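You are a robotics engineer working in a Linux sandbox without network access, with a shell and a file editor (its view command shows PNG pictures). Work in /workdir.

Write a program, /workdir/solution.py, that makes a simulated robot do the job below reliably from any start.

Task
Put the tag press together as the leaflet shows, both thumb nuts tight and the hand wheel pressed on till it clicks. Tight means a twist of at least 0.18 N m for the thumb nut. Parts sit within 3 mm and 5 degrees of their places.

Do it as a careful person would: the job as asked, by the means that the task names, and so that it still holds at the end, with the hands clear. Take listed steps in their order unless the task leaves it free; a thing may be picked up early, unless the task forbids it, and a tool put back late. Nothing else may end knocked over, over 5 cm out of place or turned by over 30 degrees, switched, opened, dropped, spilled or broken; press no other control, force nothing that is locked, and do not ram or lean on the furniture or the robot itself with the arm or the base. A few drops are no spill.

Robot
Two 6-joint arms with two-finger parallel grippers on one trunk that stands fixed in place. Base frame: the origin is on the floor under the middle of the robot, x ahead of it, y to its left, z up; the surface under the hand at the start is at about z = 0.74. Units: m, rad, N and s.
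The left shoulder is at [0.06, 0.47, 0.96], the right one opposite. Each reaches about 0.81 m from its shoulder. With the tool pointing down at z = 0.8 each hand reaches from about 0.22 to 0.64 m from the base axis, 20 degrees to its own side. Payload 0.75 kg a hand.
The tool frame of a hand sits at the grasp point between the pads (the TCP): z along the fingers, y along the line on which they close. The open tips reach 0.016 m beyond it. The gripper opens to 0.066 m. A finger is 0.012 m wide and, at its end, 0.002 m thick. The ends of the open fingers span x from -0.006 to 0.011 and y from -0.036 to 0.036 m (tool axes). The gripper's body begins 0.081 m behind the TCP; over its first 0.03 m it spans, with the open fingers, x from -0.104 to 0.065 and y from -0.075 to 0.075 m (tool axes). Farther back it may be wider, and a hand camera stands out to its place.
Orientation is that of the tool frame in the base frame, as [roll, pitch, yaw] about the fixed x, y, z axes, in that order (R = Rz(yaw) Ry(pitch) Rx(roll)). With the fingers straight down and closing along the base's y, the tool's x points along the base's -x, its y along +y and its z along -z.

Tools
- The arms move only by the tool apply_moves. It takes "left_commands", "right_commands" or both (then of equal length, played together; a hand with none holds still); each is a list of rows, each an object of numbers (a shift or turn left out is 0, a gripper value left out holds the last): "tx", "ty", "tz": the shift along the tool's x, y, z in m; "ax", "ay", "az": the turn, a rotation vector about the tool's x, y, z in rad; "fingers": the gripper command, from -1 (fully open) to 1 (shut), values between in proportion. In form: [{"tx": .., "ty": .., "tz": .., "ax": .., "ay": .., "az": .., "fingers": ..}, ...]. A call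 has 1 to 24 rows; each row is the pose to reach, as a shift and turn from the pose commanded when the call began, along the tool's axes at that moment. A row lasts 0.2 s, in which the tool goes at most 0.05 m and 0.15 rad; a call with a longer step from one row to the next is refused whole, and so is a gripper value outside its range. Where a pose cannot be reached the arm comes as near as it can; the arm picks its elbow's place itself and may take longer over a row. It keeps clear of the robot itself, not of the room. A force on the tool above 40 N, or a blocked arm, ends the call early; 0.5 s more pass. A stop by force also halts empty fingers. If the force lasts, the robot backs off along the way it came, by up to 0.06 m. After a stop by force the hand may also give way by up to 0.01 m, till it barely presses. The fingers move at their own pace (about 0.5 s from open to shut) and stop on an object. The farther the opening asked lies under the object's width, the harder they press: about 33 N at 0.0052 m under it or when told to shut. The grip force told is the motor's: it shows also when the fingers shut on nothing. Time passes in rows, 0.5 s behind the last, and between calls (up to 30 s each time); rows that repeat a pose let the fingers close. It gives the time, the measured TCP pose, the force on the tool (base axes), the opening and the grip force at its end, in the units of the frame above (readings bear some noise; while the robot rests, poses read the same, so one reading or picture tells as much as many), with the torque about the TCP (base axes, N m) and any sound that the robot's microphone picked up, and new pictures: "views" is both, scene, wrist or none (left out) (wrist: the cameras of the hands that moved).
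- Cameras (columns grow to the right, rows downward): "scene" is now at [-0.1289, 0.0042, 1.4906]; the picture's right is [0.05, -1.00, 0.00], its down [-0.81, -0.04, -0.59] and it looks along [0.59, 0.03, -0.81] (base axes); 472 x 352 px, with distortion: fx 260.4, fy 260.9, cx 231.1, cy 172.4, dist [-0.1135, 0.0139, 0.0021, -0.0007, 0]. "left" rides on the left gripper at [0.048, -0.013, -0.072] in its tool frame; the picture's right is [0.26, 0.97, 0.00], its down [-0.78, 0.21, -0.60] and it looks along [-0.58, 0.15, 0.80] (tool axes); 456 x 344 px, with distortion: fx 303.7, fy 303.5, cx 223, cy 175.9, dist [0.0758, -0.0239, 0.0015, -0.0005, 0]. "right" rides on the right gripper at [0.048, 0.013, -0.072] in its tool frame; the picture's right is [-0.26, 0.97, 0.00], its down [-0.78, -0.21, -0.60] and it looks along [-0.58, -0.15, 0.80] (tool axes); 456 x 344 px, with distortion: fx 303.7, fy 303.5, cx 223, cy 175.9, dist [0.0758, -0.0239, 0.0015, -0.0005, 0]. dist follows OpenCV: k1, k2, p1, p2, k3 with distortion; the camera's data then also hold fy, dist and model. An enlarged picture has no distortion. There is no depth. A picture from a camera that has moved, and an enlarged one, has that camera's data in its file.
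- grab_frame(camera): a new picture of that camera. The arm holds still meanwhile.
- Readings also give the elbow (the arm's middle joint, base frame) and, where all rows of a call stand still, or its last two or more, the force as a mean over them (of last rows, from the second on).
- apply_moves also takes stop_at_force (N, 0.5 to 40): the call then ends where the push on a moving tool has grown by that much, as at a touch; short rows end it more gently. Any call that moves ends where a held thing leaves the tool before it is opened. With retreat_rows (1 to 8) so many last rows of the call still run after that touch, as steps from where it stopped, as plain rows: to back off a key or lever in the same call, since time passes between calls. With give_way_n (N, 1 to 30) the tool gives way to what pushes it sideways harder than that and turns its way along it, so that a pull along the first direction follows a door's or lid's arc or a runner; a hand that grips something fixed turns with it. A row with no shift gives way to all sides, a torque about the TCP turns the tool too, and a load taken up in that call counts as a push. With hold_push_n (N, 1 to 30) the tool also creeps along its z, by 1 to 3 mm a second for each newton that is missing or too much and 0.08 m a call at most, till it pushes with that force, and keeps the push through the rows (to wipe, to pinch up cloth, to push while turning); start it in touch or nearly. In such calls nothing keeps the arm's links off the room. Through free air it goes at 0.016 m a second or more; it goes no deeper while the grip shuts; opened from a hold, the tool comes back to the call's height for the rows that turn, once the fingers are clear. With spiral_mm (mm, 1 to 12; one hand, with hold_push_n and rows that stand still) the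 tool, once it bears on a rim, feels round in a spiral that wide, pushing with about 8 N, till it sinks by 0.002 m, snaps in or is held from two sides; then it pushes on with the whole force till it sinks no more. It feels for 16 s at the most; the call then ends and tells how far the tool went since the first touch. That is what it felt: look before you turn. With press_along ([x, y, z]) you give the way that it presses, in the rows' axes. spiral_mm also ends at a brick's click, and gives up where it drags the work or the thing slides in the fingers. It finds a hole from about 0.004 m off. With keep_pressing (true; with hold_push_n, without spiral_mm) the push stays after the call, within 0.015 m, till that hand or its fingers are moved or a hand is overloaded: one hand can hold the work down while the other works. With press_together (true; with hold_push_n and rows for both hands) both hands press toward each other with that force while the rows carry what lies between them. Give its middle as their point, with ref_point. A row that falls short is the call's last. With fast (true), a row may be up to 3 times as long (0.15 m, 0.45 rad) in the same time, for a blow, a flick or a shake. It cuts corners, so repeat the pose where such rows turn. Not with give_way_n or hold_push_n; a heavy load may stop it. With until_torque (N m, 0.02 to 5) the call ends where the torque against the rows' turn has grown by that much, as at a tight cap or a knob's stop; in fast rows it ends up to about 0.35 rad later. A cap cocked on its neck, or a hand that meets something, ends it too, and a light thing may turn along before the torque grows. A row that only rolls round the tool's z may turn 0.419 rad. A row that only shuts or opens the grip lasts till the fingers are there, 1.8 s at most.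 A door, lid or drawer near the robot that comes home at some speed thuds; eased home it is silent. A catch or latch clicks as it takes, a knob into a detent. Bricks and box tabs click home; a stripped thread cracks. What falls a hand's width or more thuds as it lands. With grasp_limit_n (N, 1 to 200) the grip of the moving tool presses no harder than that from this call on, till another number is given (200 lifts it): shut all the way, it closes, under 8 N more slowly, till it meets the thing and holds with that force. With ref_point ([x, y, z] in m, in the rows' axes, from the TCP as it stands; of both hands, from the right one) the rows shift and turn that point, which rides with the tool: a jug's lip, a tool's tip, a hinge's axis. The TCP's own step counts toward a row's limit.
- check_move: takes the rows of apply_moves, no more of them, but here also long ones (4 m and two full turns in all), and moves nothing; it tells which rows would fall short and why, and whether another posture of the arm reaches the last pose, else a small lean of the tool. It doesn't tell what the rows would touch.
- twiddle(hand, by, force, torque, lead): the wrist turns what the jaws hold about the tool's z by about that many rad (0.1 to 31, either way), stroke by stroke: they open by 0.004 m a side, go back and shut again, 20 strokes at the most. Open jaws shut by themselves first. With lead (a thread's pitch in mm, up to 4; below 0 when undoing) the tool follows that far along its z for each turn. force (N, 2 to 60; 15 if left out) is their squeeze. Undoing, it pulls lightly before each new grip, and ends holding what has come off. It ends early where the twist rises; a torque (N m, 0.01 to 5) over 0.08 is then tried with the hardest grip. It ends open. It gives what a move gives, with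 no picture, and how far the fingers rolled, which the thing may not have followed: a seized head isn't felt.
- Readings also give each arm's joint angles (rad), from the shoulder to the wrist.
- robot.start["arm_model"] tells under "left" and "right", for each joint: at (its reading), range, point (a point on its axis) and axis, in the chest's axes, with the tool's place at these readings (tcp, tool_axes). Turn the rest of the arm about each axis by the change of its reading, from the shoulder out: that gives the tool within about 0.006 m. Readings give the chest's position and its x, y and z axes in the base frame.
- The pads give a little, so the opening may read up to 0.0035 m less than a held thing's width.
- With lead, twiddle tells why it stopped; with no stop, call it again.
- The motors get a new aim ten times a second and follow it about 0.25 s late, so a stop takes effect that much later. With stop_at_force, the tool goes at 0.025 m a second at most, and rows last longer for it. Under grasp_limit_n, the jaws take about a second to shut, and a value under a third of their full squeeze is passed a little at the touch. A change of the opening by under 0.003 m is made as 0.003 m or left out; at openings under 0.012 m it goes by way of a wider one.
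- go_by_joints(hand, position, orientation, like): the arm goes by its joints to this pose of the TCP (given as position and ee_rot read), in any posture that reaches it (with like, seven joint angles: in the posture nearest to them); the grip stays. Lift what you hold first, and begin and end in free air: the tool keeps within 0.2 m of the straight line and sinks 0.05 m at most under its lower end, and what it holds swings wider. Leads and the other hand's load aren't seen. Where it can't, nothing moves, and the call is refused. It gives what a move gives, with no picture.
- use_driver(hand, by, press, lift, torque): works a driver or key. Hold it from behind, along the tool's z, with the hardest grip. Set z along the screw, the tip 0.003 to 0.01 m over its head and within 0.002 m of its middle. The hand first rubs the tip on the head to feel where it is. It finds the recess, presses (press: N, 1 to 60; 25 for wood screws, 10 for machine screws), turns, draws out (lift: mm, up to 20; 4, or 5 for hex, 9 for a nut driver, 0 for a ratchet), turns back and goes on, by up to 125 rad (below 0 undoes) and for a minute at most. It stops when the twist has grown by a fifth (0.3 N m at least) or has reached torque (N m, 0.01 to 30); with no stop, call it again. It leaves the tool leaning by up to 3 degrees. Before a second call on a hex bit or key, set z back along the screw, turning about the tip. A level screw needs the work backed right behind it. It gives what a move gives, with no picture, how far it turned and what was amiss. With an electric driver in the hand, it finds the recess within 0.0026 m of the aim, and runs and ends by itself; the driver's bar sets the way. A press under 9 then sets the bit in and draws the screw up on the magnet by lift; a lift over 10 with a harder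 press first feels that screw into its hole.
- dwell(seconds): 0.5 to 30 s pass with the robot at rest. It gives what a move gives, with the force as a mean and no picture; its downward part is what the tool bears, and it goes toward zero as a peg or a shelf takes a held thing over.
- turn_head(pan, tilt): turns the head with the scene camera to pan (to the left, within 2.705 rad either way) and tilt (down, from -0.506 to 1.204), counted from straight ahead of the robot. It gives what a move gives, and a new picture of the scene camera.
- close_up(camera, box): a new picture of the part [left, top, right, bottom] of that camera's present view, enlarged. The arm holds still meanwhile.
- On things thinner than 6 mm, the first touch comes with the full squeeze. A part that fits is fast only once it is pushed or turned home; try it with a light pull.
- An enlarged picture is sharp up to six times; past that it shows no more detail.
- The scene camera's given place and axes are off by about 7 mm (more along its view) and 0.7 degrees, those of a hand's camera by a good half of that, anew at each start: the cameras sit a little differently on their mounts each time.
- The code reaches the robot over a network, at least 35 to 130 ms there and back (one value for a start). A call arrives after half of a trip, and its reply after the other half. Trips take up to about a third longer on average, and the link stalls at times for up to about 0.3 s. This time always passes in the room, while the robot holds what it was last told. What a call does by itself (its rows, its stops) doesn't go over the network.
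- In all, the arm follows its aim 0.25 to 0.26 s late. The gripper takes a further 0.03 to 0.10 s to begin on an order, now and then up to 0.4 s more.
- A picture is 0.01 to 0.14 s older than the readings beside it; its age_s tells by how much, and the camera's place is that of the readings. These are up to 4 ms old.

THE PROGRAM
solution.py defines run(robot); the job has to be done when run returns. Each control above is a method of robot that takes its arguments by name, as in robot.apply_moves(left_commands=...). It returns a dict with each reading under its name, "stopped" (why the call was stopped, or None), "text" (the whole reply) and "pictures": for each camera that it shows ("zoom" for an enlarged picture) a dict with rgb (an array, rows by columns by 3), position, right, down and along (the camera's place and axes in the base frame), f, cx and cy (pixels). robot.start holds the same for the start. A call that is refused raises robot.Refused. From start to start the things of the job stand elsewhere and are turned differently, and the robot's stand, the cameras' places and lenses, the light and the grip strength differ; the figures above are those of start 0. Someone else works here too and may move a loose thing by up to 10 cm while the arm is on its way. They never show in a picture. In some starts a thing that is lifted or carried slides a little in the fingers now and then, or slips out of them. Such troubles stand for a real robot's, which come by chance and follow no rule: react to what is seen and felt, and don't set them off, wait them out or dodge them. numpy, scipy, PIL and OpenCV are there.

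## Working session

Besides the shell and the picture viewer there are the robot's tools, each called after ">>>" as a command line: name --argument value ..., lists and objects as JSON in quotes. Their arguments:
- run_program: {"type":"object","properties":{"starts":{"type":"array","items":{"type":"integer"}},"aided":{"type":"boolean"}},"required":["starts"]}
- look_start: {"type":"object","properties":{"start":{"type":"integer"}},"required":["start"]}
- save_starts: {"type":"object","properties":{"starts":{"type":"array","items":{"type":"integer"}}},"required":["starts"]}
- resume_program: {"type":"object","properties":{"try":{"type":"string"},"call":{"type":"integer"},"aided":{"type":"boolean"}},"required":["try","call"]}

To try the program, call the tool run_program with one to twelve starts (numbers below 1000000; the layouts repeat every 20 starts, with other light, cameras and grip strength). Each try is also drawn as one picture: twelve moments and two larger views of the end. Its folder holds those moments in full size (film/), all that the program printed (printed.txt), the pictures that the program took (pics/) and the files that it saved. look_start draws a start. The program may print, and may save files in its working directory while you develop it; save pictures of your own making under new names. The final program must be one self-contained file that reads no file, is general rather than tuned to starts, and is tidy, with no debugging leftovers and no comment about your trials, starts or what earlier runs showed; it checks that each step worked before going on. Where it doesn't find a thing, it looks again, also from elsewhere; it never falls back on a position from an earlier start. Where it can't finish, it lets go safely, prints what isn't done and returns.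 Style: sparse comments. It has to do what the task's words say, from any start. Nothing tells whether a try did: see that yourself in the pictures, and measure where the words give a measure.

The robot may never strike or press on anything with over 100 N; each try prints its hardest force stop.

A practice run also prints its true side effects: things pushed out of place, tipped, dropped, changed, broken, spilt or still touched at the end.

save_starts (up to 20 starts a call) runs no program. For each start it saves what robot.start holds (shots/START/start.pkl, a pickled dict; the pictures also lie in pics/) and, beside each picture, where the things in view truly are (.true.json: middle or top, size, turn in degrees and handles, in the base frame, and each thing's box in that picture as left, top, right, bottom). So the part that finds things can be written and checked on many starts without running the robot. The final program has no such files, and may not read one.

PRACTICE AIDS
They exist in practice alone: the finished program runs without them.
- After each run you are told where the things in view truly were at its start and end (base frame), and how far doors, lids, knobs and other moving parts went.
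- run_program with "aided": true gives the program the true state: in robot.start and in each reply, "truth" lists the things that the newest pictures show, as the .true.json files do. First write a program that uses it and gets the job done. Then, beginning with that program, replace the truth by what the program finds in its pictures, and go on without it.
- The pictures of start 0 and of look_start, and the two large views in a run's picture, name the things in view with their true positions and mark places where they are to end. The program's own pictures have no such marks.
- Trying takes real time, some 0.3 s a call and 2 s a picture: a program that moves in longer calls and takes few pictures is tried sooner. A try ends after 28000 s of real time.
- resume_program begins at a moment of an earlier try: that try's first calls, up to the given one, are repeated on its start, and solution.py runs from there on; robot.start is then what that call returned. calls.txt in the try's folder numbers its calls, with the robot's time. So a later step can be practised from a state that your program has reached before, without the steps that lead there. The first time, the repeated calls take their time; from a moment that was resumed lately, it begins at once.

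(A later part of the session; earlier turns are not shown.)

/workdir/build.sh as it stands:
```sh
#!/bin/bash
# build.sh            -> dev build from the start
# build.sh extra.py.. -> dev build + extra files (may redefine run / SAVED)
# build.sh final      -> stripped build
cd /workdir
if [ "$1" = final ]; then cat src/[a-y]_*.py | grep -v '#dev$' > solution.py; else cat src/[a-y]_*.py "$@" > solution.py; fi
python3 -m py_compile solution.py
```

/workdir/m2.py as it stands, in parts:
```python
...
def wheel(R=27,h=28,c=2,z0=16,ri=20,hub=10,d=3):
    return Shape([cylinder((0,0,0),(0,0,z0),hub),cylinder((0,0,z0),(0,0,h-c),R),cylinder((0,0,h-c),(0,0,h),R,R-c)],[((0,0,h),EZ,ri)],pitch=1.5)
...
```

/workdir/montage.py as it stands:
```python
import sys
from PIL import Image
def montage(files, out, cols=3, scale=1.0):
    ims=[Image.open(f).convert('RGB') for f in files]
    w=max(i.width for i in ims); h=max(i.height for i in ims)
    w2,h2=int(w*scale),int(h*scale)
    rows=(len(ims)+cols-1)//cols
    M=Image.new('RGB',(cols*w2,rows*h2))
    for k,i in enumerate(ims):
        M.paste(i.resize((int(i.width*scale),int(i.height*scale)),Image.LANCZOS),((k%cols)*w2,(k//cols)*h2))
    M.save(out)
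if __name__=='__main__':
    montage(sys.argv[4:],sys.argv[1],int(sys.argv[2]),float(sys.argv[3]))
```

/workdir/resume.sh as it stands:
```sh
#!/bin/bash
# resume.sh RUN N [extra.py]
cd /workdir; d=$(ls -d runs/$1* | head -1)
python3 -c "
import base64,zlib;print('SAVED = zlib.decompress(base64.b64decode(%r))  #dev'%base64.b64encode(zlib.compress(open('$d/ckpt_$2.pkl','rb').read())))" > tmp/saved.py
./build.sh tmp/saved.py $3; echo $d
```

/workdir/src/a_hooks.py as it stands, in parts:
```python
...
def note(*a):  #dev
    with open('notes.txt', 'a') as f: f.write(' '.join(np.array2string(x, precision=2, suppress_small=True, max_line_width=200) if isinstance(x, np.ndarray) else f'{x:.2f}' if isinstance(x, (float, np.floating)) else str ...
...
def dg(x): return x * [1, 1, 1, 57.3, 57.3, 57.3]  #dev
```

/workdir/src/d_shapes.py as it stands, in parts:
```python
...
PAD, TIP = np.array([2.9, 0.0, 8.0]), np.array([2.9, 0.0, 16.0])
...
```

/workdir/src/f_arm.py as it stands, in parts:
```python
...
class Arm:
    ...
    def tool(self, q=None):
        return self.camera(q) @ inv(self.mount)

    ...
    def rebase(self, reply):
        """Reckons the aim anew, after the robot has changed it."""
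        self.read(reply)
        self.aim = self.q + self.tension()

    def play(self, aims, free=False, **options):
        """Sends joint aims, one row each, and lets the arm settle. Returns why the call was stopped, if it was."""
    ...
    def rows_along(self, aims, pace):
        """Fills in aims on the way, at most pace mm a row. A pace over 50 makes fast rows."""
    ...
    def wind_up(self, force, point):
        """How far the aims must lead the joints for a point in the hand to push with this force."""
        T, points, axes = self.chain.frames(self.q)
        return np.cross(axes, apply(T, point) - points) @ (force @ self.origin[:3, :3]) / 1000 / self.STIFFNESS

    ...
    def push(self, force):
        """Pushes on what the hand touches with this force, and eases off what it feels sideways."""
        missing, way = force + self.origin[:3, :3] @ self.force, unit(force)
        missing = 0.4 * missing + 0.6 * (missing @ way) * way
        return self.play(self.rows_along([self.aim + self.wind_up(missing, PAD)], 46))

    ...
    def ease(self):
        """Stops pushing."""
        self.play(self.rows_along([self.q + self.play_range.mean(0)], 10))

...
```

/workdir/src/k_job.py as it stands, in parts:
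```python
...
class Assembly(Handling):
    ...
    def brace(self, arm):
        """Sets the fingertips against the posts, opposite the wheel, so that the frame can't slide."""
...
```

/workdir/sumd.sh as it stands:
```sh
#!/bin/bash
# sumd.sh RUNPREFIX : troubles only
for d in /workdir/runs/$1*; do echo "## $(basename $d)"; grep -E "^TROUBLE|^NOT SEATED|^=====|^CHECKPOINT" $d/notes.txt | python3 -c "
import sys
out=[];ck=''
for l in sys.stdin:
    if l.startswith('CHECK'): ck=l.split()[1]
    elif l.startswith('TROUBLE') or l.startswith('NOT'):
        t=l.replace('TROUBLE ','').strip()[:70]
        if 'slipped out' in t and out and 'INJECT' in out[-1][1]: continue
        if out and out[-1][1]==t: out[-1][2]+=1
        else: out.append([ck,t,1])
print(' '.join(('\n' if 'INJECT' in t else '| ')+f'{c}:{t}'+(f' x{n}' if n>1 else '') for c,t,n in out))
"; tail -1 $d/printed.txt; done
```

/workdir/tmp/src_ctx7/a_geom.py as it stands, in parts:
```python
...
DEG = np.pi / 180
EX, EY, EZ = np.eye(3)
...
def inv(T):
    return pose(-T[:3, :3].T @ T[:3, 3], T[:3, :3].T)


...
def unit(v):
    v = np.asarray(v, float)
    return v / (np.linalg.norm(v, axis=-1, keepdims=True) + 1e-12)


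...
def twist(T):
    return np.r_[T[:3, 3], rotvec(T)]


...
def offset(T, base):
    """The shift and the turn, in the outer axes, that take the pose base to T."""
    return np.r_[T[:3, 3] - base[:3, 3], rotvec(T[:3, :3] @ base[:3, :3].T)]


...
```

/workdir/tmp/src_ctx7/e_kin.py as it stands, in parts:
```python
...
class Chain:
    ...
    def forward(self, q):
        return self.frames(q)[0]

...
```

>>> run_program --starts '[0,1,2,3,4,14]'

```text
start 0: the program ran to its end; ended at 1527 s after 853 calls; force stops 0; side effects: none; picture: runs/039_start0/film.png
truly, at the start (base frame, m): forked bearing middle [0.394, 0.287, 0.772], turned 124.0 degrees; brass pressure block middle [0.433, -0.159, 0.755], turned 166.0 degrees; forked bearing middle [0.381, 0.34, 0.772], turned 156.0 degrees; brass pressure block middle [0.523, -0.019, 0.755], turned 99.0 degrees; black roller middle [0.465, 0.265, 0.76], turned 0.0 degrees; steel roller middle [0.525, 0.254, 0.76], turned 1.0 degrees; press bed plate middle [0.59, 0.272, 0.76], turned 0.0 degrees; press bridge middle [0.588, -0.07, 0.76], turned -90.0 degrees; thumb nut middle [0.449, -0.091, 0.754], turned -21.0 degrees; thumb nut middle [0.347, 0.158, 0.754], turned -158.0 degrees; hand wheel middle [0.533, -0.21, 0.757], turned 148.0 degrees; tag press frame middle [0.5, 0.09, 0.807], turned -90.0 degrees; tag press board middle [0.49, 0.09, 0.748], turned -90.0 degrees
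truly, at the end (base frame, m): forked bearing middle [0.501, 0.047, 0.796], turned -91.0 degrees; brass pressure block middle [0.501, 0.047, 0.835], turned 90.0 degrees; forked bearing middle [0.502, 0.133, 0.796], turned -91.0 degrees; brass pressure block middle [0.502, 0.133, 0.835], turned -91.0 degrees; black roller middle [0.501, 0.091, 0.785], turned -1.0 degrees; steel roller middle [0.501, 0.08, 0.821], turned -1.0 degrees; press bed plate middle [0.502, 0.09, 0.803], turned 90.0 degrees; press bridge middle [0.502, 0.089, 0.85], turned -90.0 degrees; thumb nut middle [0.521, 0.047, 0.869], turned 33.0 degrees; thumb nut middle [0.482, 0.133, 0.869], turned 92.0 degrees; hand wheel middle [0.5, 0.012, 0.821], turned 179.0 degrees
Trying again: the forked bearing slipped out of the fingers
Trying again: the left arm was stopped: the held thing left the tool
Trying again: the brass block slipped out of the fingers
Trying again: the thumb nut is not to be seen in its seat
Trying again: the thumb nut is not to be seen in its seat
Trying again: the hand wheel did not click
Trying again: the hand wheel did not click
The press is assembled.

start 1: the program ran to its end; ended at 1180 s after 621 calls; force stops 0; side effects: none; picture: runs/039_start1/film.png
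truly, at the start (base frame, m): forked bearing middle [0.366, 0.05, 0.772], turned 28.0 degrees; brass pressure block middle [0.474, -0.292, 0.755], turned 138.0 degrees; forked bearing middle [0.344, 0.156, 0.772], turned 52.0 degrees; brass pressure block middle [0.384, -0.317, 0.755], turned -168.0 degrees; black roller middle [0.415, 0.115, 0.76], turned 0.0 degrees; steel roller middle [0.475, 0.105, 0.76], turned 1.0 degrees; press bed plate middle [0.54, 0.122, 0.76], turned 0.0 degrees; press bridge middle [0.538, -0.22, 0.76], turned -90.0 degrees; thumb nut middle [0.317, -0.298, 0.754], turned 127.0 degrees; thumb nut middle [0.325, -0.232, 0.754], turned 172.0 degrees; hand wheel middle [0.317, -0.108, 0.76], turned -110.0 degrees; tag press frame middle [0.45, -0.06, 0.807], turned -90.0 degrees; tag press board middle [0.44, -0.06, 0.748], turned -90.0 degrees; tea towel middle [0.643, 0.377, 0.762], its own corners [[0.779, 0.391, 0.741], [0.659, 0.439, 0.741], [0.516, 0.293, 0.741], [0.623, 0.431, 0.77]], 20% lying open; tag press leaflet middle [0.702, -0.048, 0.873], turned -90.0 degrees
truly, at the end (base frame, m): forked bearing middle [0.451, -0.103, 0.796], turned -90.0 degrees; brass pressure block middle [0.451, -0.016, 0.835], turned -90.0 degrees; forked bearing middle [0.451, -0.016, 0.796], turned -90.0 degrees; black roller middle [0.451, -0.06, 0.785], turned 0.0 degrees; steel roller middle [0.45, -0.069, 0.821], turned 180.0 degrees; press bed plate middle [0.451, -0.06, 0.803], turned 90.0 degrees; press bridge middle [0.45, -0.06, 0.85], turned -90.0 degrees; thumb nut middle [0.431, -0.017, 0.869], turned -122.0 degrees; thumb nut middle [0.471, -0.103, 0.869], turned -180.0 degrees; hand wheel middle [0.45, -0.137, 0.821], turned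 180.0 degrees; tea towel middle [0.643, 0.377, 0.762], its own corners [[0.779, 0.391, 0.741], [0.659, 0.439, 0.741], [0.516, 0.293, 0.741], [0.623, 0.431, 0.77]], 20% lying open
Trying again: the forked bearing slipped out of the fingers
Trying again: the bed plate slipped out of the fingers
Trying again: the bed plate slipped out of the fingers
Trying again: the steel roller slipped out of the fingers
Trying again: the brass block slipped out of the fingers
The press is assembled.

start 2: the program ran to its end; ended at 1244 s after 671 calls; force stops 0; side effects: none; picture: runs/039_start2/film.png
truly, at the start (base frame, m): forked bearing middle [0.356, 0.051, 0.772], turned 178.0 degrees; brass pressure block middle [0.305, -0.271, 0.755], turned 177.0 degrees; forked bearing middle [0.347, 0.176, 0.772], turned -148.0 degrees; brass pressure block middle [0.33, -0.224, 0.755], turned -72.0 degrees; black roller middle [0.415, 0.115, 0.76], turned 0.0 degrees; steel roller middle [0.475, 0.105, 0.76], turned 1.0 degrees; press bed plate middle [0.54, 0.122, 0.76], turned 0.0 degrees; press bridge middle [0.538, -0.22, 0.76], turned -90.0 degrees; thumb nut middle [0.316, -0.033, 0.754], turned 29.0 degrees; thumb nut middle [0.435, -0.237, 0.754], turned -8.0 degrees; hand wheel middle [0.347, -0.337, 0.76], turned 80.0 degrees; tag press frame middle [0.45, -0.06, 0.807], turned -90.0 degrees; tag press board middle [0.44, -0.06, 0.748], turned -90.0 degrees; tea towel middle [0.643, 0.377, 0.762], its own corners [[0.779, 0.391, 0.741], [0.659, 0.439, 0.741], [0.516, 0.293, 0.741], [0.623, 0.431, 0.77]], 20% lying open; tag press leaflet middle [0.73, -0.064, 0.873], turned -84.0 degrees
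truly, at the end (base frame, m): forked bearing middle [0.451, -0.102, 0.796], turned 89.0 degrees; brass pressure block middle [0.452, -0.016, 0.835], turned -90.0 degrees; forked bearing middle [0.451, -0.016, 0.796], turned 90.0 degrees; brass pressure block middle [0.451, -0.102, 0.835], turned -90.0 degrees; black roller middle [0.451, -0.059, 0.785], turned 0.0 degrees; steel roller middle [0.451, -0.069, 0.821], turned 0.0 degrees; press bed plate middle [0.45, -0.059, 0.803], turned 90.0 degrees; press bridge middle [0.452, -0.058, 0.85], turned -90.0 degrees; thumb nut middle [0.608, -0.204, 0.748], turned 61.0 degrees; thumb nut middle [0.432, -0.016, 0.869], turned -30.0 degrees; hand wheel middle [0.45, -0.136, 0.821], turned -1.0 degrees; tea towel middle [0.643, 0.377, 0.762], its own corners [[0.779, 0.391, 0.741], [0.659, 0.439, 0.741], [0.516, 0.293, 0.741], [0.623, 0.431, 0.77]], 20% lying open
Trying again: the forked bearing slipped out of the fingers
Trying again: the bed plate slipped out of the fingers
Trying again: the brass block slipped out of the fingers
Trying again: the hand wheel slipped out of the fingers
The press is assembled.

start 3: the program ran to its end; ended at 2886 s after 1157 calls; force stops 0; side effects: none; picture: runs/039_start3/film.png
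truly, at the start (base frame, m): forked bearing middle [0.395, 0.065, 0.772], turned -90.0 degrees; brass pressure block middle [0.539, -0.345, 0.754], turned 151.0 degrees; forked bearing middle [0.41, 0.157, 0.772], turned 152.0 degrees; brass pressure block middle [0.361, -0.329, 0.755], turned -117.0 degrees; black roller middle [0.465, 0.115, 0.76], turned 0.0 degrees; steel roller middle [0.525, 0.105, 0.76], turned 1.0 degrees; press bed plate middle [0.59, 0.122, 0.76], turned 0.0 degrees; press bridge middle [0.588, -0.22, 0.76], turned -90.0 degrees; thumb nut middle [0.401, -0.23, 0.754], turned 6.0 degrees; thumb nut middle [0.498, -0.231, 0.754], turned -153.0 degrees; hand wheel middle [0.445, -0.362, 0.757], turned 117.0 degrees; tag press frame middle [0.5, -0.06, 0.807], turned -90.0 degrees; tag press board middle [0.49, -0.06, 0.748], turned -90.0 degrees
truly, at the end (base frame, m): brass pressure block middle [0.5, -0.102, 0.835], turned 90.0 degrees; steel roller middle [0.5, -0.07, 0.821], turned 180.0 degrees; press bed plate middle [0.502, -0.059, 0.803], turned 90.0 degrees; press bridge middle [0.562, -0.105, 0.791], turned -91.0 degrees; thumb nut middle [0.402, -0.23, 0.754], turned 6.0 degrees; thumb nut middle [0.499, -0.231, 0.754], turned -153.0 degrees; hand wheel middle [0.445, -0.362, 0.757], turned 117.0 degrees
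Trying again: the forked bearing slipped out of the fingers
Trying again: the bed plate slipped out of the fingers
Trying again: the steel roller slipped out of the fingers
Trying again: the bridge slipped out of the fingers
Trying again: no bridge is in sight
Trying again: no bridge is in sight
Trying again: no bridge is in sight
Trying again: no bridge is in sight
Trying again: no bridge is in sight
Trying again: no bridge is in sight
Trying again: no bridge is in sight
Trying again: no bridge is in sight
Trying again: no bridge is in sight
Trying again: no bridge is in sight
Trying again: no bridge is in sight
Trying again: no bridge is in sight
Not finished: a bridge is not in its place, and the steps after it are not done.

start 4: the program ran to its end; ended at 3348 s after 1308 calls; force stops 0; side effects: none; picture: runs/039_start4/film.png
truly, at the start (base frame, m): forked bearing middle [0.349, 0.288, 0.772], turned 71.0 degrees; brass pressure block middle [0.522, -0.224, 0.755], turned -96.0 degrees; forked bearing middle [0.349, 0.131, 0.772], turned 94.0 degrees; brass pressure block middle [0.399, -0.225, 0.755], turned 161.0 degrees; black roller middle [0.415, 0.215, 0.76], turned 0.0 degrees; steel roller middle [0.475, 0.204, 0.76], turned 1.0 degrees; press bed plate middle [0.54, 0.222, 0.76], turned 0.0 degrees; press bridge middle [0.538, -0.12, 0.76], turned -90.0 degrees; thumb nut middle [0.464, -0.16, 0.754], turned -47.0 degrees; thumb nut middle [0.385, -0.132, 0.754], turned -127.0 degrees; hand wheel middle [0.315, 0.033, 0.76], turned 44.0 degrees; tag press frame middle [0.45, 0.04, 0.807], turned -90.0 degrees; tag press board middle [0.44, 0.04, 0.748], turned -90.0 degrees; tag press leaflet middle [0.727, 0.013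, 0.873], turned -93.0 degrees
truly, at the end (base frame, m): forked bearing middle [0.451, 0.082, 0.796], turned -91.0 degrees; brass pressure block middle [0.451, 0.082, 0.835], turned -91.0 degrees; black roller middle [0.45, 0.039, 0.785], turned -1.0 degrees; steel roller middle [0.45, 0.029, 0.821], turned -1.0 degrees; press bed plate middle [0.45, 0.038, 0.803], turned 89.0 degrees; press bridge middle [0.45, 0.038, 0.85], turned -92.0 degrees; thumb nut middle [0.47, -0.005, 0.869], turned 58.0 degrees; thumb nut middle [0.431, 0.081, 0.869], turned -61.0 degrees; hand wheel middle [0.449, -0.039, 0.821], turned 179.0 degrees
Trying again: the black roller lies where no hand gets at it
Trying again: the black roller is not where it was seen
Trying again: no black roller is in sight
Trying again: no black roller is in sight
Trying again: no black roller is in sight
Trying again: no black roller is in sight
Trying again: no black roller is in sight
Trying again: no black roller is in sight
Trying again: no black roller is in sight
Trying again: no black roller is in sight
Trying again: the bed plate slipped out of the fingers
Trying again: the bridge slipped out of the fingers
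Trying again: the bridge has moved
Trying again: the hand wheel slipped out of the fingers
The press is assembled.

start 14: the program ran to its end; ended at 2124 s after 727 calls; force stops 0; side effects: none; picture: runs/039_start14/film.png
truly, at the start (base frame, m): forked bearing middle [0.362, 0.072, 0.772], turned -58.0 degrees; brass pressure block middle [0.296, -0.224, 0.755], turned 107.0 degrees; forked bearing middle [0.345, 0.125, 0.772], turned -90.0 degrees; brass pressure block middle [0.466, -0.182, 0.755], turned 114.0 degrees; black roller middle [0.415, 0.115, 0.76], turned 0.0 degrees; steel roller middle [0.475, 0.105, 0.76], turned 1.0 degrees; press bed plate middle [0.54, 0.122, 0.76], turned 0.0 degrees; press bridge middle [0.538, -0.22, 0.76], turned -90.0 degrees; thumb nut middle [0.343, -0.308, 0.754], turned -167.0 degrees; thumb nut middle [0.312, -0.122, 0.754], turned -89.0 degrees; hand wheel middle [0.411, -0.311, 0.76], turned 6.0 degrees; tag press frame middle [0.45, -0.06, 0.807], turned -90.0 degrees; tag press board middle [0.44, -0.06, 0.748], turned -90.0 degrees; tag press leaflet middle [0.713, -0.07, 0.873], turned -94.0 degrees
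truly, at the end (base frame, m): forked bearing middle [0.451, -0.103, 0.796], turned -90.0 degrees; brass pressure block middle [0.297, -0.224, 0.755], turned 107.0 degrees; forked bearing middle [0.451, -0.016, 0.796], turned 90.0 degrees; brass pressure block middle [0.467, -0.182, 0.755], turned 114.0 degrees; black roller middle [0.451, -0.059, 0.785], turned 0.0 degrees; steel roller middle [0.451, -0.022, 0.851], turned 0.0 degrees; press bed plate middle [0.451, -0.06, 0.803], turned 90.0 degrees; press bridge middle [0.539, -0.22, 0.76], turned -90.0 degrees; thumb nut middle [0.344, -0.308, 0.754], turned -167.0 degrees; thumb nut middle [0.313, -0.122, 0.754], turned -89.0 degrees; hand wheel middle [0.412, -0.311, 0.76], turned 6.0 degrees; tea towel middle [0.643, 0.377, 0.762], its own corners [[0.779, 0.391, 0.741], [0.659, 0.439, 0.741], [0.516, 0.293, 0.741], [0.623, 0.431, 0.77]], 20% lying open
Trying again: the black roller slipped out of the fingers
Trying again: the steel roller slipped out of the fingers
Trying again: the steel roller is not where it was seen
Trying again: no steel roller is in sight
Trying again: no steel roller is in sight
Trying again: the steel roller had to be drawn clear first
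Trying again: the steel roller had to be drawn clear first
Trying again: the steel roller is not where it was seen
Trying again: the steel roller is not where it was seen
Trying again: no steel roller is in sight
Trying again: the steel roller is not where it was seen
Trying again: the steel roller lies where no hand gets at it
Trying again: the steel roller is not where it was seen
Trying again: the steel roller had to be drawn clear first
Not finished: a steel roller is not in its place, and the steps after it are not done.
```

```bash
cd /workdir && ./build.sh; ./sumd.sh 039
```

```text
## 039_start0

9:INJECT forked bearing at [-96. 190. 176.] 
165:INJECT black roller at [-36. 176.  19.] | 165:the left arm was stopped: the held thing left the tool 
285:INJECT steel roller at [ -0.   1. 115.] 
508:INJECT thumb nut at [-22.  44. 147.] | 508:the thumb nut is not to be seen in its seat x2 | 643:the hand wheel did not click x2
The press is assembled.
## 039_start1

9:INJECT forked bearing at [-61.  48. 155.] 
256:INJECT bed plate at [ 82. 183.  44.] 
309:INJECT steel roller at [ 22. 179.  58.] 
380:INJECT brass block at [  48. -118.  157.]
The press is assembled.
## 039_start14

106:INJECT black roller at [-79.  97. 138.] 
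270:INJECT steel roller at [ 12.  42. 141.] | 298:the steel roller is not where it was seen | 317:no steel roller is in sight x2 | 443:the steel roller had to be drawn clear first x2 | 514:the steel roller is not where it was seen x2 | 560:no steel roller is in sight | 621:the steel roller is not where it was seen | 651:the steel roller lies where no hand gets at it | 681:the steel roller is not where it was seen | 697:the steel roller had to be drawn clear first
Not finished: a steel roller is not in its place, and the steps after it are not done.
## 039_start2

9:INJECT forked bearing at [-76.  97. 167.] 
249:INJECT bed plate at [ 57. 165. 186.] 
385:INJECT brass block at [ -69. -109.  112.] 
595:INJECT hand wheel at [  -8. -114.   75.]
The press is assembled.
## 039_start3

9:INJECT forked bearing at [-106.  120.   74.] 
241:INJECT bed plate at [ 88. 205. 166.] 
304:INJECT steel roller at [ 16. 181.  34.] 
449:INJECT bridge at [ 47. -48. 151.] | 481:no bridge is in sight x12
Not finished: a bridge is not in its place, and the steps after it are not done.
## 039_start4

95:INJECT black roller at [  2.   1. 122.] | 95:NOT SEATED | 121:the black roller lies where no hand gets at it | 139:the black roller is not where it was seen | 189:no black roller is in sight x8 
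752:INJECT bed plate at [ 46.  37. 147.] 
960:INJECT bridge at [ 23.  -4. 160.] | 984:the bridge has moved 
1227:INJECT hand wheel at [-133.   -6.   84.]
The press is assembled.
```

```bash
cd /workdir && awk '/CHECKPOINT 643/,0' runs/039_start0/notes.txt | grep -E "press|brace|said|home|held up|TROUBLE|_sight|_hold|track" | cut -c1-170 | sed 's/; the commanded pose is now the measured one//; s/stopped in row//' | head -75
```

```text
track 0.56 1206 [ 0.29 -0.64  0.   -0.    0.   -0.42]
  [s210_sight] 0.58 778 [-1.1  0.6  2.   0.2  0.1  0. ]
  [s212_sight] 0.57 605 [ 0.6 -0.2  0.1  0.  -0.1 -0.2]
  [s214_hold] 0.64 0.64 396 [-0.1 -0.  -0.7 -0.   1.4  0. ]
  [s215_sight] 0.78 352 [-0.1 -0.2 -0.7  0.4 -0.  -0. ]
  [s216_hold] 0.52 0.53 400 [-0.   0.   0.   0.2  0.5  0. ]
  [s217_sight] 0.59 161 [-0.1 -0.7 -1.6 -0.4 -0.   0.1]
  [s218_hold] 0.47 0.57 384 [-0.1 -0.   0.1  0.7 -3.2  0.1]
  home 1 -0.31 [ 1.47 -0.06] aimed [0. 0.]
  [s219_sight] 0.54 645 [ 0.7  2.3 -2.4  0.4 -0.6  0.2]
brace [  0.    67.64  81.8   94.15 -94.15  49.01] [ 2.19 -1.17 -1.07 -0.13  0.28  0.  ] [-9.36 13.57  2.96]
  press [-1.2   0.24  0.53  0.34 -0.06  0.56] [ 3.53 -1.98 -1.7 ] [-9.3, 12.4, 2.3] 8
  press [-1.59  1.62  1.14  0.49  0.04  0.51] [ -0.25 -11.77  -0.84] [-8.2, 12.9, 2.6] 12
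  press [-1.71  2.11  1.33  0.55  0.13  0.63] [  1.79 -15.15  -1.85] [-7.9, 13.0, 3.1] 16
  press [-1.8   2.41  1.34  0.58  0.11  0.57] [ -5.35 -22.38   1.26] [-7.7, 14.4, 3.2] 19
  press [-2.01  2.6   1.43  0.56  0.06  0.69] [ -0.32 -20.71  -0.18] [-7.1, 13.2, 2.4] 22
  said right [' 3 (right hand): the arm was blocked']
  press [-1.5   0.92  0.94  0.5   0.25  0.56] [-5.2 -3.4  1.6] [-1.2, 1.2, -0.8] 25
  said right [' 4 (right hand): the arm was blocked']
  press [-1.52  0.31  1.44  0.54  0.21  0.8 ] [-6.7 -4.9  2.3] [-3.2, 1.5, 1.0] 28
  said right [' 4 (right hand): the arm was blocked']
  press [-1.94 -0.12  2.35  0.71  0.22  1.16] [-6.6 -4.3  2.5] [-3.0, 1.8, 0.0] 31
  said right [' 4 (right hand): the arm was blocked']
  press [-2.65 -0.08  3.87  1.08  0.09  1.61] [-3.7 -3.7  1.4] [-2.8, 0.9, 0.2] 34
  said right [' 4 (right hand): the arm was blocked']
  press [-2.83 -0.53  5.19  1.47  0.16  1.76] [-3.3 -4.7  0.8] [-2.1, 1.0, 0.0] 37
TROUBLE the hand wheel did not click 
  [s220_hold] 0.33 0.58 413 [ 0.1  0.  -0.3 -0.9  8.8 -0.2]
  [s221_hold] 0.65 0.65 413 [ 0.  -0.  -0.   0.5  0.1  0. ]
track 0.55 1201 [-0.16 -0.38  0.    0.    0.   -0.25]
track 0.55 1202 [-0.15 -0.38  0.    0.01  0.   -0.21]
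  [s227_hold] 0.38 0.77 372 [ 1.6 -0.1 -0.3 -0.   0.5  0. ]
  [s228_sight] 0.62 133 [-0.7 -0.8  1.7 -0.3  0.5  0.3]
  [s229_hold] 0.67 0.67 372 [ 0.1 -0.  -0.   0.1  0.1  0. ]
  [s230_sight] 0.74 118 [ 0.3  0.3 -0.1  0.5 -0.1  0.1]
  [s231_hold] 0.64 0.64 372 [ 0.  -0.  -0.  -0.  -0.3 -0. ]
  held up 1 11.67 [ 5.32 -2.48] aimed [0. 0.]
  [s232_hold] 0.65 0.65 372 [ 0.  0. -0. -0. -0. -0.]
  home 2 -0.90 [ 0.23 -0.43] aimed [0. 0.]
  [s233_sight] 0.50 626 [ 0.4  0.1  0.4  0.2 -0.1  0. ]
brace [  0.    67.64  81.8   94.15 -94.15  49.01] [ 1.71 -0.11 -1.19  0.05  0.19  0.08] [-7.69 12.5   2.74]
  press [-1.82  0.02  0.63  0.26 -0.08  0.89] [-1.38 -5.32  0.97] [-6.6, 12.8, 3.4] 8
  press [-1.82  0.62  0.73  0.31 -0.03  0.82] [ 3.91 -8.34 -2.63] [-6.8, 12.8, 2.9] 12
  press [-1.71  1.52  0.92  0.39  0.05  0.68] [  0.65 -16.54  -1.65] [-9.3, 13.4, 2.6] 16
  press [-1.51  1.93  0.71  0.34  0.    0.58] [ -1.73 -21.05  -0.75] [-8.4, 13.8, 4.0] 19
  press [-1.71  1.93  0.72  0.34  0.    0.58] [ -1.02 -21.98   0.05] [-7.6, 13.3, 3.2] 22
  said right [' 3 (right hand): the arm was blocked']
  press [-1.12  0.05  0.32  0.11  0.34  0.46] [-5.9 -3.9  1.8] [-6.1, 2.5, 0.9] 25
  said right [' 4 (right hand): the arm was blocked']
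  press [-1.13  0.13  0.52  0.21  0.6   0.59] [-6.7 -4.5  2. ] [-2.0, 0.5, 0.2] 28
  said right [' 4 (right hand): the arm was blocked']
  press [-0.84 -0.18  0.82  0.24  0.87  0.67] [-7.5 -4.4  1.8] [-3.7, 1.1, -0.3] 31
  said right [' 4 (right hand): the arm was blocked']
  press [-1.35 -0.81  1.84  0.41  0.62  1.02] [-6.1 -3.6  1.4] [-2.0, 0.2, -0.6] 34
  said right [' 3 (right hand): the arm was blocked']
  press [-1.16 -1.1   1.73  0.27  1.21  0.92] [-7.2 -4.9  1.8] [-3.8, 0.5, -0.4] 37
TROUBLE the hand wheel did not click 
  [s234_hold] 0.63 0.63 372 [ 0.   0.  -0.1 -0.3  1.2 -0.1]
  [s235_hold] 0.76 0.75 372 [-0.  -0.   0.1  0.2 -0.   0.1]
track 0.54 1202 [-0.05 -0.55  0.    0.01  0.   -0.36]
track 0.53 1203 [0.01 0.02 0.   0.01 0.   0.03]
  [s239_sight] 0.52 858 [-0.3 -0.1 -0.6 -0.1 -0.2 -0.1]
  [s241_sight] 0.45 638 [ 0.5  0.8  0.   0.4 -0.2 -0. ]
  [s243_hold] 0.31 0.59 376 [-1.6 -0.1 -0.4 -0.2  0.2  0.1]
  [s244_sight] 0.52 271 [-0.1 -0.5  0.8  0.   0.1 -0.8]
  [s245_hold] 0.60 0.60 374 [ 0.1  0.   0.  -0.   0.4 -0. ]
  [s246_sight] 0.54 142 [ 0.3  2.6 -0.3  0.6  0.3 -0.2]
  [s247_hold] 0.59 0.59 374 [-0.   0.   0.  -0.  -0.  -0.1]
  [s248_sight] 0.47 153 [ 0.1 -0.4  0.3 -0.4  0.1 -0.4]
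  held up 1 13.20 [ 3.01 -2.61] aimed [0. 0.]
  held up 2 12.82 [ 2.09 -2.54] aimed [0. 0.]
  [s249_hold] 0.57 0.57 375 [ 0.  -0.  -0.2  0.2  0.1 -0.2]
  [s250_sight] 0.48 172 [ 0.5 -1.4  0.1 -0.7  0.  -0.3]
  home 3 -0.76 [ 1.28 -1.15] aimed [0. 0.]
  [s251_sight] 0.49 638 [-0.1  1.4 -0.5  0.3 -0.   0.2]
```

```bash
cd /workdir && awk '/CHECKPOINT 643/,0' runs/039_start0/notes.txt | grep -E "PLAN|GRASP" | cut -c1-190; tail -22 runs/039_start0/notes.txt | cut -c1-170 | sed 's/; the commanded pose is now the measured one//; s/stopped in row//'; cd runs/039_start0; python3 ../../montage.py /tmp/m.png 3 0.62 s218* s219* s220* s232* s233* s234*
```

```text
PLAN hand wheel right 3.17 1 seat [  0. -86.  75.] grip [   4.25    0.      7.37   -0.   -170.     -0.  ] tool [  28.45 -306.84   28.24  -98.56  116.95   33.29]
GRASP hand wheel miss [-0.52 -0.04  0.05 -0.01  0.06  0.24] after [-0.51 -0.13  0.05  0.01  0.29  0.34] width 52.50 54 33.30
PLAN hand wheel right 3.37 1 seat [  0. -86.  75.] grip [   4.87    0.      6.98   -0.   -165.     -0.  ] tool [ -12.82 -122.11   28.87 -122.01 -116.64  -16.59]
GRASP hand wheel miss [ 0.06  0.04 -1.44  0.    0.05 -0.04] after [ 2.07  1.02 -1.3  -0.04  0.16 -0.1 ] width 52.50 54 32.90
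PLAN hand wheel right 3.88 1 seat [  0. -86.  75.] grip [  0.01   0.     8.51 177.27   0.   -31.26] tool [ -13.96 -119.44   30.45 -113.52  118.48   20.06]
GRASP hand wheel miss [ 0.97 -0.86 -1.2   0.33 -0.09 -0.01] after [-0.92 -0.98 -1.07  0.04 -0.27 -0.18] width 52.20 54 33.20
    feed 9.50 False [  0.11 -10.02  -0.38  -0.04   0.14  -0.12] [-7.7  -5.86  4.35]
    feed 4.50 False [ 0.26 -4.12 -0.7   0.1   0.06  0.09] [-7.17 -5.98  4.86]
    feed -2.50 False [ 0.9  -0.59 -0.32 -0.18  0.04 -0.16] [-10.69 -11.64   5.92]
    feed -2.50 True [ 1.42 -0.19 -0.38 -0.04  0.02 -0.22] [-10.05 -15.03   6.22]
  [s249_hold] 0.57 0.57 375 [ 0.  -0.  -0.2  0.2  0.1 -0.2]
  [s250_sight] 0.48 172 [ 0.5 -1.4  0.1 -0.7  0.  -0.3]
  home 3 -0.76 [ 1.28 -1.15] aimed [0. 0.]
travel left [  0.   104.5  107.61  94.15 -94.15  49.01] height 0
  [s251_sight] 0.49 638 [-0.1  1.4 -0.5  0.3 -0.   0.2]
brace [  0.    67.64  81.8   94.15 -94.15  49.01] [ 1.2  -1.03 -0.74 -0.14  0.32 -0.01] [-8.97 13.97  2.98]
  press [ 0.16  0.1   0.03  0.18 -0.11  0.44] [-1.81 -3.55  1.23] [-8.8, 13.4, 2.0] 8
  press [-0.47  0.87  0.34  0.33 -0.2   0.69] [ 1.75 -8.64 -2.06] [-9.3, 13.5, 2.5] 12
  press [-0.98  1.82  1.36  0.59 -0.42  0.88] [  1.99 -16.1   -1.82] [-6.9, 13.0, 2.5] 16
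  press [-1.41  2.03  0.95  0.51 -0.3   1.01] [ -0.43 -20.2   -1.99] [-6.9, 13.6, 3.0] 19
  press [-1.29  2.22  1.06  0.59 -0.42  0.94] [  3.11 -19.17  -2.11] [-7.1, 14.2, 1.9] 22
  said right [' 3 (right hand): the arm was blocked']
  press [-0.77  0.07  0.05  0.27 -0.3   0.91] [-3.1 -2.8  0.4] [-6.0, 1.6, 0.8] 25
  said right ['heard: snap', ' 4 (right hand): the arm was blocked']
  press [-2.61  1.04  2.91  0.97 -0.9   1.68] [-3.5 -2.7  1.5] [-2.1, 0.7, 0.1] 28
CHECKPOINT 845 t 1509.10 cpu 225.47 09:32:03
travel left [-235.56  326.12  251.84    5.07 -179.24    3.78] height 0
travel right [-221.97 -515.27  248.87    5.24 -177.46   -0.8 ] height 0
```

View /tmp/m.png

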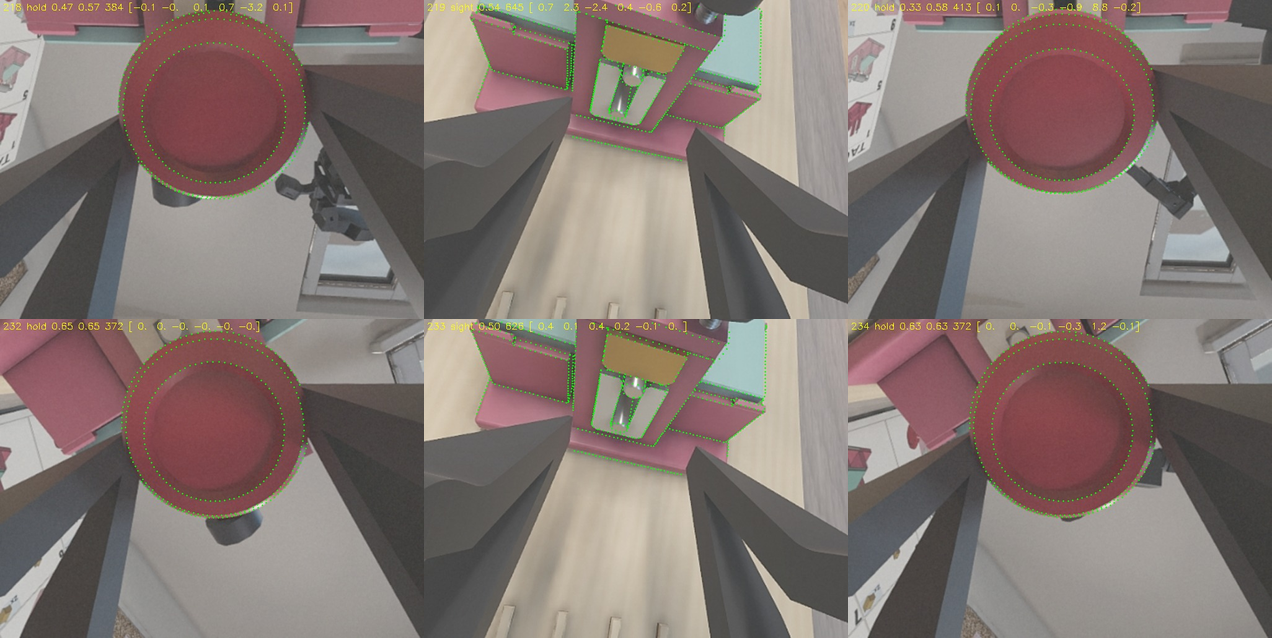

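```bash
cd /workdir && cat > exp/w12.py <<'E'
def _log(tag, arm, other, start):
    r = arm.reply
    lead = twist(inv(arm.chain.forward(arm.q)) @ arm.chain.forward(arm.aim))
    note(tag, dg(offset(arm.tool(), start)), 'F', arm.force, 'M', arm.moment, 'lead', np.linalg.norm(lead[:3]), (arm.aim - arm.q)[0] / DEG, 'other', r[f'{other.name}_ft_force'])
def press_on(self, arm, wheel):
    other = arm.other
    self.brace(other)
    start = arm.tool()
    for f in (8, 12, 16, 18, 19, 20, 21, 22, 23, 24, 25, 26, 27):
        s = arm.push(f * EY); _log(f'push {f}', arm, other, start)
        if s: break
    for f in (44, 52):
        other.push(-15 * EY); arm.push(17 * EY); _log('pre', arm, other, start)
        other.push(-24 * EY)
        s = arm.push(f * EY); _log(f'push {f}', arm, other, start)
    other.push(-15 * EY); arm.push(17 * EY); _log('pre', arm, other, start)
    other.push(-20 * EY)
    T = arm.chain.forward(arm.aim)
    way = unit(twist(inv(T) @ arm.chain.forward(arm.aim + arm.wind_up(2 * EY, PAD)))[:3])
    for f in (14, 16, 18, 20, 22, 24, 26):
        s = arm.play([arm.aim] * 5, hold_push_n=f, press_along=way.tolist()); arm.rebase(arm.reply); _log(f'hold {f}', arm, other, start)
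        if s: break
    arm.ease(); _log('ease', arm, other, start)
    wheel.fast = True
    other.play([other.aim]); other.ease()
Assembly.press_on = press_on
E
./resume.sh 039_start0 643 exp/w12.py
```

```text
runs/039_start0
```

>>> resume_program --try "039_start0" --call 643

```text
start 0: the program ran to its end; ended at 1324 s after 95 calls; force stops 0; side effects: none; picture: runs/040_start0/film.png
truly, at the start (base frame, m): forked bearing middle [0.394, 0.287, 0.772], turned 124.0 degrees; brass pressure block middle [0.433, -0.159, 0.755], turned 166.0 degrees; forked bearing middle [0.381, 0.34, 0.772], turned 156.0 degrees; brass pressure block middle [0.523, -0.019, 0.755], turned 99.0 degrees; black roller middle [0.465, 0.265, 0.76], turned 0.0 degrees; steel roller middle [0.525, 0.254, 0.76], turned 1.0 degrees; press bed plate middle [0.59, 0.272, 0.76], turned 0.0 degrees; press bridge middle [0.588, -0.07, 0.76], turned -90.0 degrees; thumb nut middle [0.449, -0.091, 0.754], turned -21.0 degrees; thumb nut middle [0.347, 0.158, 0.754], turned -158.0 degrees; hand wheel middle [0.533, -0.21, 0.757], turned 148.0 degrees; tag press frame middle [0.5, 0.09, 0.807], turned -90.0 degrees; tag press board middle [0.49, 0.09, 0.748], turned -90.0 degrees
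truly, at the end (base frame, m): forked bearing middle [0.501, 0.047, 0.796], turned -91.0 degrees; brass pressure block middle [0.501, 0.047, 0.835], turned 90.0 degrees; forked bearing middle [0.502, 0.134, 0.796], turned -91.0 degrees; brass pressure block middle [0.501, 0.133, 0.835], turned -91.0 degrees; black roller middle [0.501, 0.091, 0.785], turned -1.0 degrees; steel roller middle [0.501, 0.08, 0.821], turned -1.0 degrees; press bed plate middle [0.502, 0.09, 0.803], turned 90.0 degrees; press bridge middle [0.502, 0.09, 0.85], turned -91.0 degrees; thumb nut middle [0.521, 0.047, 0.869], turned 33.0 degrees; thumb nut middle [0.482, 0.134, 0.869], turned 90.0 degrees; hand wheel middle [0.5, 0.013, 0.821], turned 179.0 degrees
The press is assembled.
```

```bash
cd /workdir && ./build.sh && sed -n '/^brace/,$p' $(ls -d runs/*|tail -1)/notes.txt | cut -c1-200 | sed 's/; the commanded pose is now the measured one//'
```

```text
brace [  0.    67.64  81.8   94.15 -94.15  49.01] [ 2.86 -1.67 -1.42  0.02  0.3   0.26] [-6.87 11.94  3.29]
push 8 [-0.42  0.05  0.62  0.33 -0.04  0.56] F [ 1.55 -3.8   0.32] M [-0.32 -0.04 -0.16] lead 20.26 1.69 other [-5.5, 11.1, 3.7]
push 12 [-0.82  0.85  0.72  0.35 -0.06  0.56] F [  1.77 -10.2   -2.29] M [-0.24 -0.04  0.1 ] lead 46.71 3.98 other [-4.7, 12.2, 2.7]
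push 16 [-0.8   1.53  1.23  0.55 -0.13  0.53] F [ -1.01 -16.37  -0.38] M [-0.25  0.07 -0.05] lead 62.62 5.46 other [-4.0, 13.2, 2.2]
push 18 [-0.8   1.83  1.13  0.54 -0.2   0.47] F [  3.32 -15.51  -2.83] M [-0.11  0.01 -0.2 ] lead 69.59 6.02 other [-4.6, 11.9, 2.7]
push 19 [-0.68  2.03  1.03  0.6  -0.11  0.36] F [  3.57 -19.13  -2.  ] M [-0.01  0.03  0.18] lead 78.16 6.88 other [-3.9, 12.4, 1.9]
push 20 [-0.37  2.03  0.93  0.6  -0.17  0.24] F [ -2.76 -22.86   1.42] M [-0.05  0.13  0.24] lead 76.08 6.80 other [-4.3, 12.5, 1.8]
push 21 [-0.38  2.03  0.93  0.6  -0.25  0.31] F [ -1.15 -21.19   0.98] M [-0.12  0.04  0.07] lead 75.24 6.68 other [-4.9, 11.8, 2.4]
push 22 [-0.36  2.23  0.93  0.6  -0.25  0.19] F [  5.77 -17.42  -3.12] M [-0.12  0.07  0.06] lead 80.60 7.07 other [-3.7, 12.7, 2.8]
  said right ['stopped in row 3 (right hand): the arm was blocked']
push 23 [0.22 0.66 0.33 0.45 0.01 0.16] F [-4.5 -4.3  1.7] M [ 0.12 -0.06  0.05] lead 4.94 0.48 other [-5.6, 2.0, 0.1]
pre [-0.6   1.92  1.23  0.6  -0.11  0.48] F [  1.39 -13.39  -2.5 ] M [-0.35  0.04 -0.26] lead 58.32 5.04 other [2.7, 15.7, 0.2]
  said left ['stopped in row 3 (left hand): the arm was blocked (hand on something outside)']
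  said right ['stopped in row 5 (right hand): the arm was blocked']
push 44 [ 1.49 -0.13  4.84  1.17 -0.3   0.61] F [-3.8 -4.3  0.7] M [ 0.12 -0.04  0.12] lead 7.11 0.64 other [-3.5, 1.4, 0.3]
pre [-0.63  1.64  4.84  1.21 -0.18  1.07] F [ -3.31 -17.73  -0.56] M [ 0.07 -0.06  0.  ] lead 60.48 5.30 other [-2.4, 16.2, 0.3]
  said left ['stopped in row 3 (left hand): the arm was blocked (hand on something outside)']
  said right ['stopped in row 5 (right hand): the arm was blocked']
push 52 [ 2.69 -0.98  7.54  1.67 -0.29  0.73] F [-5.5 -5.9  1.8] M [ 0.11 -0.07  0.11] lead 8.80 0.83 other [-2.3, 0.6, -1.0]
pre [-0.22  1.45  8.27  2.   -0.22  1.39] F [  0.72 -15.28  -1.86] M [-0.11  0.07  0.04] lead 59.83 5.27 other [3.5, 14.1, -0.4]
  said right ['heard: snap']
hold 14 [-2.01  3.35  2.8   1.44  0.33 -0.37] F [  9.53 -14.18  -7.09] M [ 0.16 -0.04  0.4 ] lead 75.94 6.82 other [-1.7, 22.4, -0.6]
  said right ['stopped in row 3 (right hand): the arm was blocked']
hold 16 [-2.56  2.1   1.6   1.06  0.76 -0.97] F [-6.2 -4.7  1.5] M [ 0.2  -0.12  0.04] lead 4.32 0.21 other [-3.3, 0.6, 0.0]
ease [-2.65  2.09  1.81  1.18  0.46 -0.82] F [ 2.83  0.83 -0.94] M [-0.12  0.04  0.1 ] lead 2.67 0.23 other [-4.0, 2.0, 0.2]
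CHECKPOINT 729 t 1302.60 cpu 8.37 10:32:20
travel left [-234.2   326.42  252.74    4.51 -179.36    3.61] height 120
travel right [-228.42 -511.63  252.16    3.77 -177.32   -1.21] height 0
```

```bash
cd /workdir && cat > exp/w13.py <<'E'
def _log(tag, arm, other, start):
    r = arm.reply
    note(tag, dg(offset(arm.tool(), start)), 'F', arm.force, 'mean', r.get(f'{arm.name}_mean force'), 'j0', (arm.aim - arm.q)[0] / DEG, 'other', r.get(f'{other.name}_mean force'))
def press_on(self, arm, wheel):
    other = arm.other
    self.brace(other)
    start = arm.tool()
    for f in (8, 12, 16, 19):
        s = arm.push(f * EY); _log(f'push {f}', arm, other, start)
    for f, n in ((24, 1), (28, 1), (32, 1), (32, 3), (38, 1), (38, 3)):
        if arm.reply['stopped']: other.push(-14 * EY); arm.push(18 * EY); _log('pre', arm, other, start)
        missing = (f + arm.force[1]) * EY
        rows = arm.rows_along([arm.aim + arm.wind_up(missing, PAD)], 120)
        note('rows', len(rows))
        s = arm.play(rows + rows[-1:] * (n - 1), fast=True); _log(f'push {f}', arm, other, start)
    arm.ease(); _log('ease', arm, other, start)
    wheel.fast = True
    other.play([other.aim]); other.ease()
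Assembly.press_on = press_on
E
./resume.sh 039_start0 643 exp/w13.py
```

```text
runs/039_start0
```

>>> resume_program --try "039_start0" --call 643

```text
start 0: the program ran to its end; ended at 1288 s after 77 calls; force stops 0; side effects: none; picture: runs/041_start0/film.png
truly, at the start (base frame, m): forked bearing middle [0.394, 0.287, 0.772], turned 124.0 degrees; brass pressure block middle [0.433, -0.159, 0.755], turned 166.0 degrees; forked bearing middle [0.381, 0.34, 0.772], turned 156.0 degrees; brass pressure block middle [0.523, -0.019, 0.755], turned 99.0 degrees; black roller middle [0.465, 0.265, 0.76], turned 0.0 degrees; steel roller middle [0.525, 0.254, 0.76], turned 1.0 degrees; press bed plate middle [0.59, 0.272, 0.76], turned 0.0 degrees; press bridge middle [0.588, -0.07, 0.76], turned -90.0 degrees; thumb nut middle [0.449, -0.091, 0.754], turned -21.0 degrees; thumb nut middle [0.347, 0.158, 0.754], turned -158.0 degrees; hand wheel middle [0.533, -0.21, 0.757], turned 148.0 degrees; tag press frame middle [0.5, 0.09, 0.807], turned -90.0 degrees; tag press board middle [0.49, 0.09, 0.748], turned -90.0 degrees
truly, at the end (base frame, m): forked bearing middle [0.5, 0.045, 0.796], turned -91.0 degrees; brass pressure block middle [0.501, 0.045, 0.835], turned 89.0 degrees; forked bearing middle [0.501, 0.132, 0.796], turned -90.0 degrees; brass pressure block middle [0.501, 0.132, 0.835], turned -90.0 degrees; black roller middle [0.501, 0.089, 0.785], turned -1.0 degrees; steel roller middle [0.501, 0.077, 0.821], turned 0.0 degrees; press bed plate middle [0.502, 0.088, 0.803], turned 89.0 degrees; press bridge middle [0.502, 0.089, 0.85], turned -91.0 degrees; thumb nut middle [0.52, 0.045, 0.869], turned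 33.0 degrees; thumb nut middle [0.482, 0.132, 0.869], turned 89.0 degrees; hand wheel middle [0.501, 0.01, 0.821], turned 180.0 degrees
The press is assembled.
```

```bash
cd /workdir && ./build.sh && sed -n '/^brace/,$p' $(ls -d runs/*|tail -1)/notes.txt | cut -c1-200 | sed 's/; the commanded pose is now the measured one//'
```

```text
brace [  0.    67.64  81.8   94.15 -94.15  49.01] [ 1.58 -0.28 -0.49  0.01  0.39  0.36] [-6.88 12.23  3.21]
push 8 [-1.54  0.36  0.21  0.17  0.08  0.71] F [-6.34 -8.16  2.64] mean [-6.34, -8.16, 2.64] j0 1.63 other [-6.16, 11.93, 3.1]
push 12 [-2.05  0.92  0.82  0.36  0.08  1.02] F [ 3.61 -7.59 -1.95] mean [3.61, -7.59, -1.95] j0 3.59 other [-5.79, 12.35, 2.86]
push 16 [-2.53  1.69  1.34  0.58  0.2   1.04] F [ -0.34 -15.93  -1.69] mean [-0.34, -15.93, -1.69] j0 5.54 other [-5.18, 12.64, 2.75]
push 19 [-2.53  2.09  1.44  0.61  0.18  0.98] F [ -0.35 -19.88  -1.07] mean [-0.35, -19.88, -1.07] j0 6.56 other [-5.03, 12.62, 2.82]
rows 1
  said right ['stopped in row 3 (right hand): the arm was blocked']
push 24 [-2.03  0.12  0.94  0.47  0.42  0.9 ] F [-6.  -4.5  1.1] mean [-2.83, -23.38, -0.35] j0 0.22 other [-5.47, 12.64, 3.04]
pre [-2.62  1.47  2.15  0.81  0.31  1.05] F [  6.46 -10.93  -4.09] mean [6.46, -10.93, -4.09] j0 5.25 other [1.75, 15.15, -0.34]
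rows 1
  said right ['stopped in row 3 (right hand): the arm was blocked']
push 28 [-2.59 -0.14  2.47  0.94  0.29  1.06] F [-6.4 -5.7  1.8] mean [6.79, -19.5, -5.29] j0 0.54 other [2.2, 16.83, 0.75]
pre [-3.    0.9   3.68  1.31  0.37  1.39] F [  2.56 -13.14  -1.91] mean [2.56, -13.14, -1.91] j0 5.22 other [3.08, 15.16, -1.09]
rows 1
  said right ['stopped in row 3 (right hand): the arm was blocked']
push 32 [-3.38 -0.72  4.41  1.52  0.36  1.52] F [-4.6 -3.7  1. ] mean [6.03, -20.34, -5.17] j0 0.26 other [3.18, 16.14, -0.94]
pre [-3.87  0.64  5.12  1.76  0.34  1.6 ] F [  3.93 -12.93  -2.81] mean [3.93, -12.93, -2.81] j0 5.36 other [-1.98, 14.75, 0.59]
rows 1
  said right ['stopped in row 3 (right hand): the arm was blocked']
push 32 [-4.17 -0.78  5.64  1.91  0.25  1.85] F [-3.4 -2.3  0.5] mean [6.05, -22.05, -4.56] j0 0.05 other [-1.69, 16.62, 0.1]
pre [-4.78  0.28  6.44  2.13  0.45  2.1 ] F [  0.51 -15.51  -1.71] mean [0.51, -15.51, -1.71] j0 5.49 other [1.75, 13.57, -0.82]
rows 1
  said right ['heard: snap', 'stopped in row 3 (right hand): the arm was blocked']
push 38 [-3.48  0.31 10.04  2.67  0.12  2.12] F [-1.  -0.9  0.8] mean [1.32, -25.97, -3.53] j0 0.09 other [1.64, 15.1, -0.18]
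pre [-3.21  1.24  9.22  2.46  0.25  2.04] F [  5.98 -13.84  -4.68] mean [5.98, -13.84, -4.68] j0 5.93 other [1.59, 15.03, -0.09]
rows 1
  said right ['stopped in row 3 (right hand): the arm was blocked']
push 38 [-3.46  0.2  10.55  2.83  0.23  2.01] F [-7.4 -4.8  2.2] mean [9.38, -20.65, -8.19] j0 0.03 other [1.14, 16.23, 0.07]
ease [-3.45  0.3  10.35  2.87  0.14  1.96] F [ 3.73  0.72 -1.93] mean [3.73, 0.72, -1.93] j0 0.27 other [-2.0, 0.23, 0.61]
CHECKPOINT 711 t 1267.20 cpu 8.64 10:38:12
travel left [-233.88  326.57  253.22    4.48 -179.34    3.57] height 120
travel right [-228.78 -511.75  252.05    3.78 -177.32   -1.12] height 0
```

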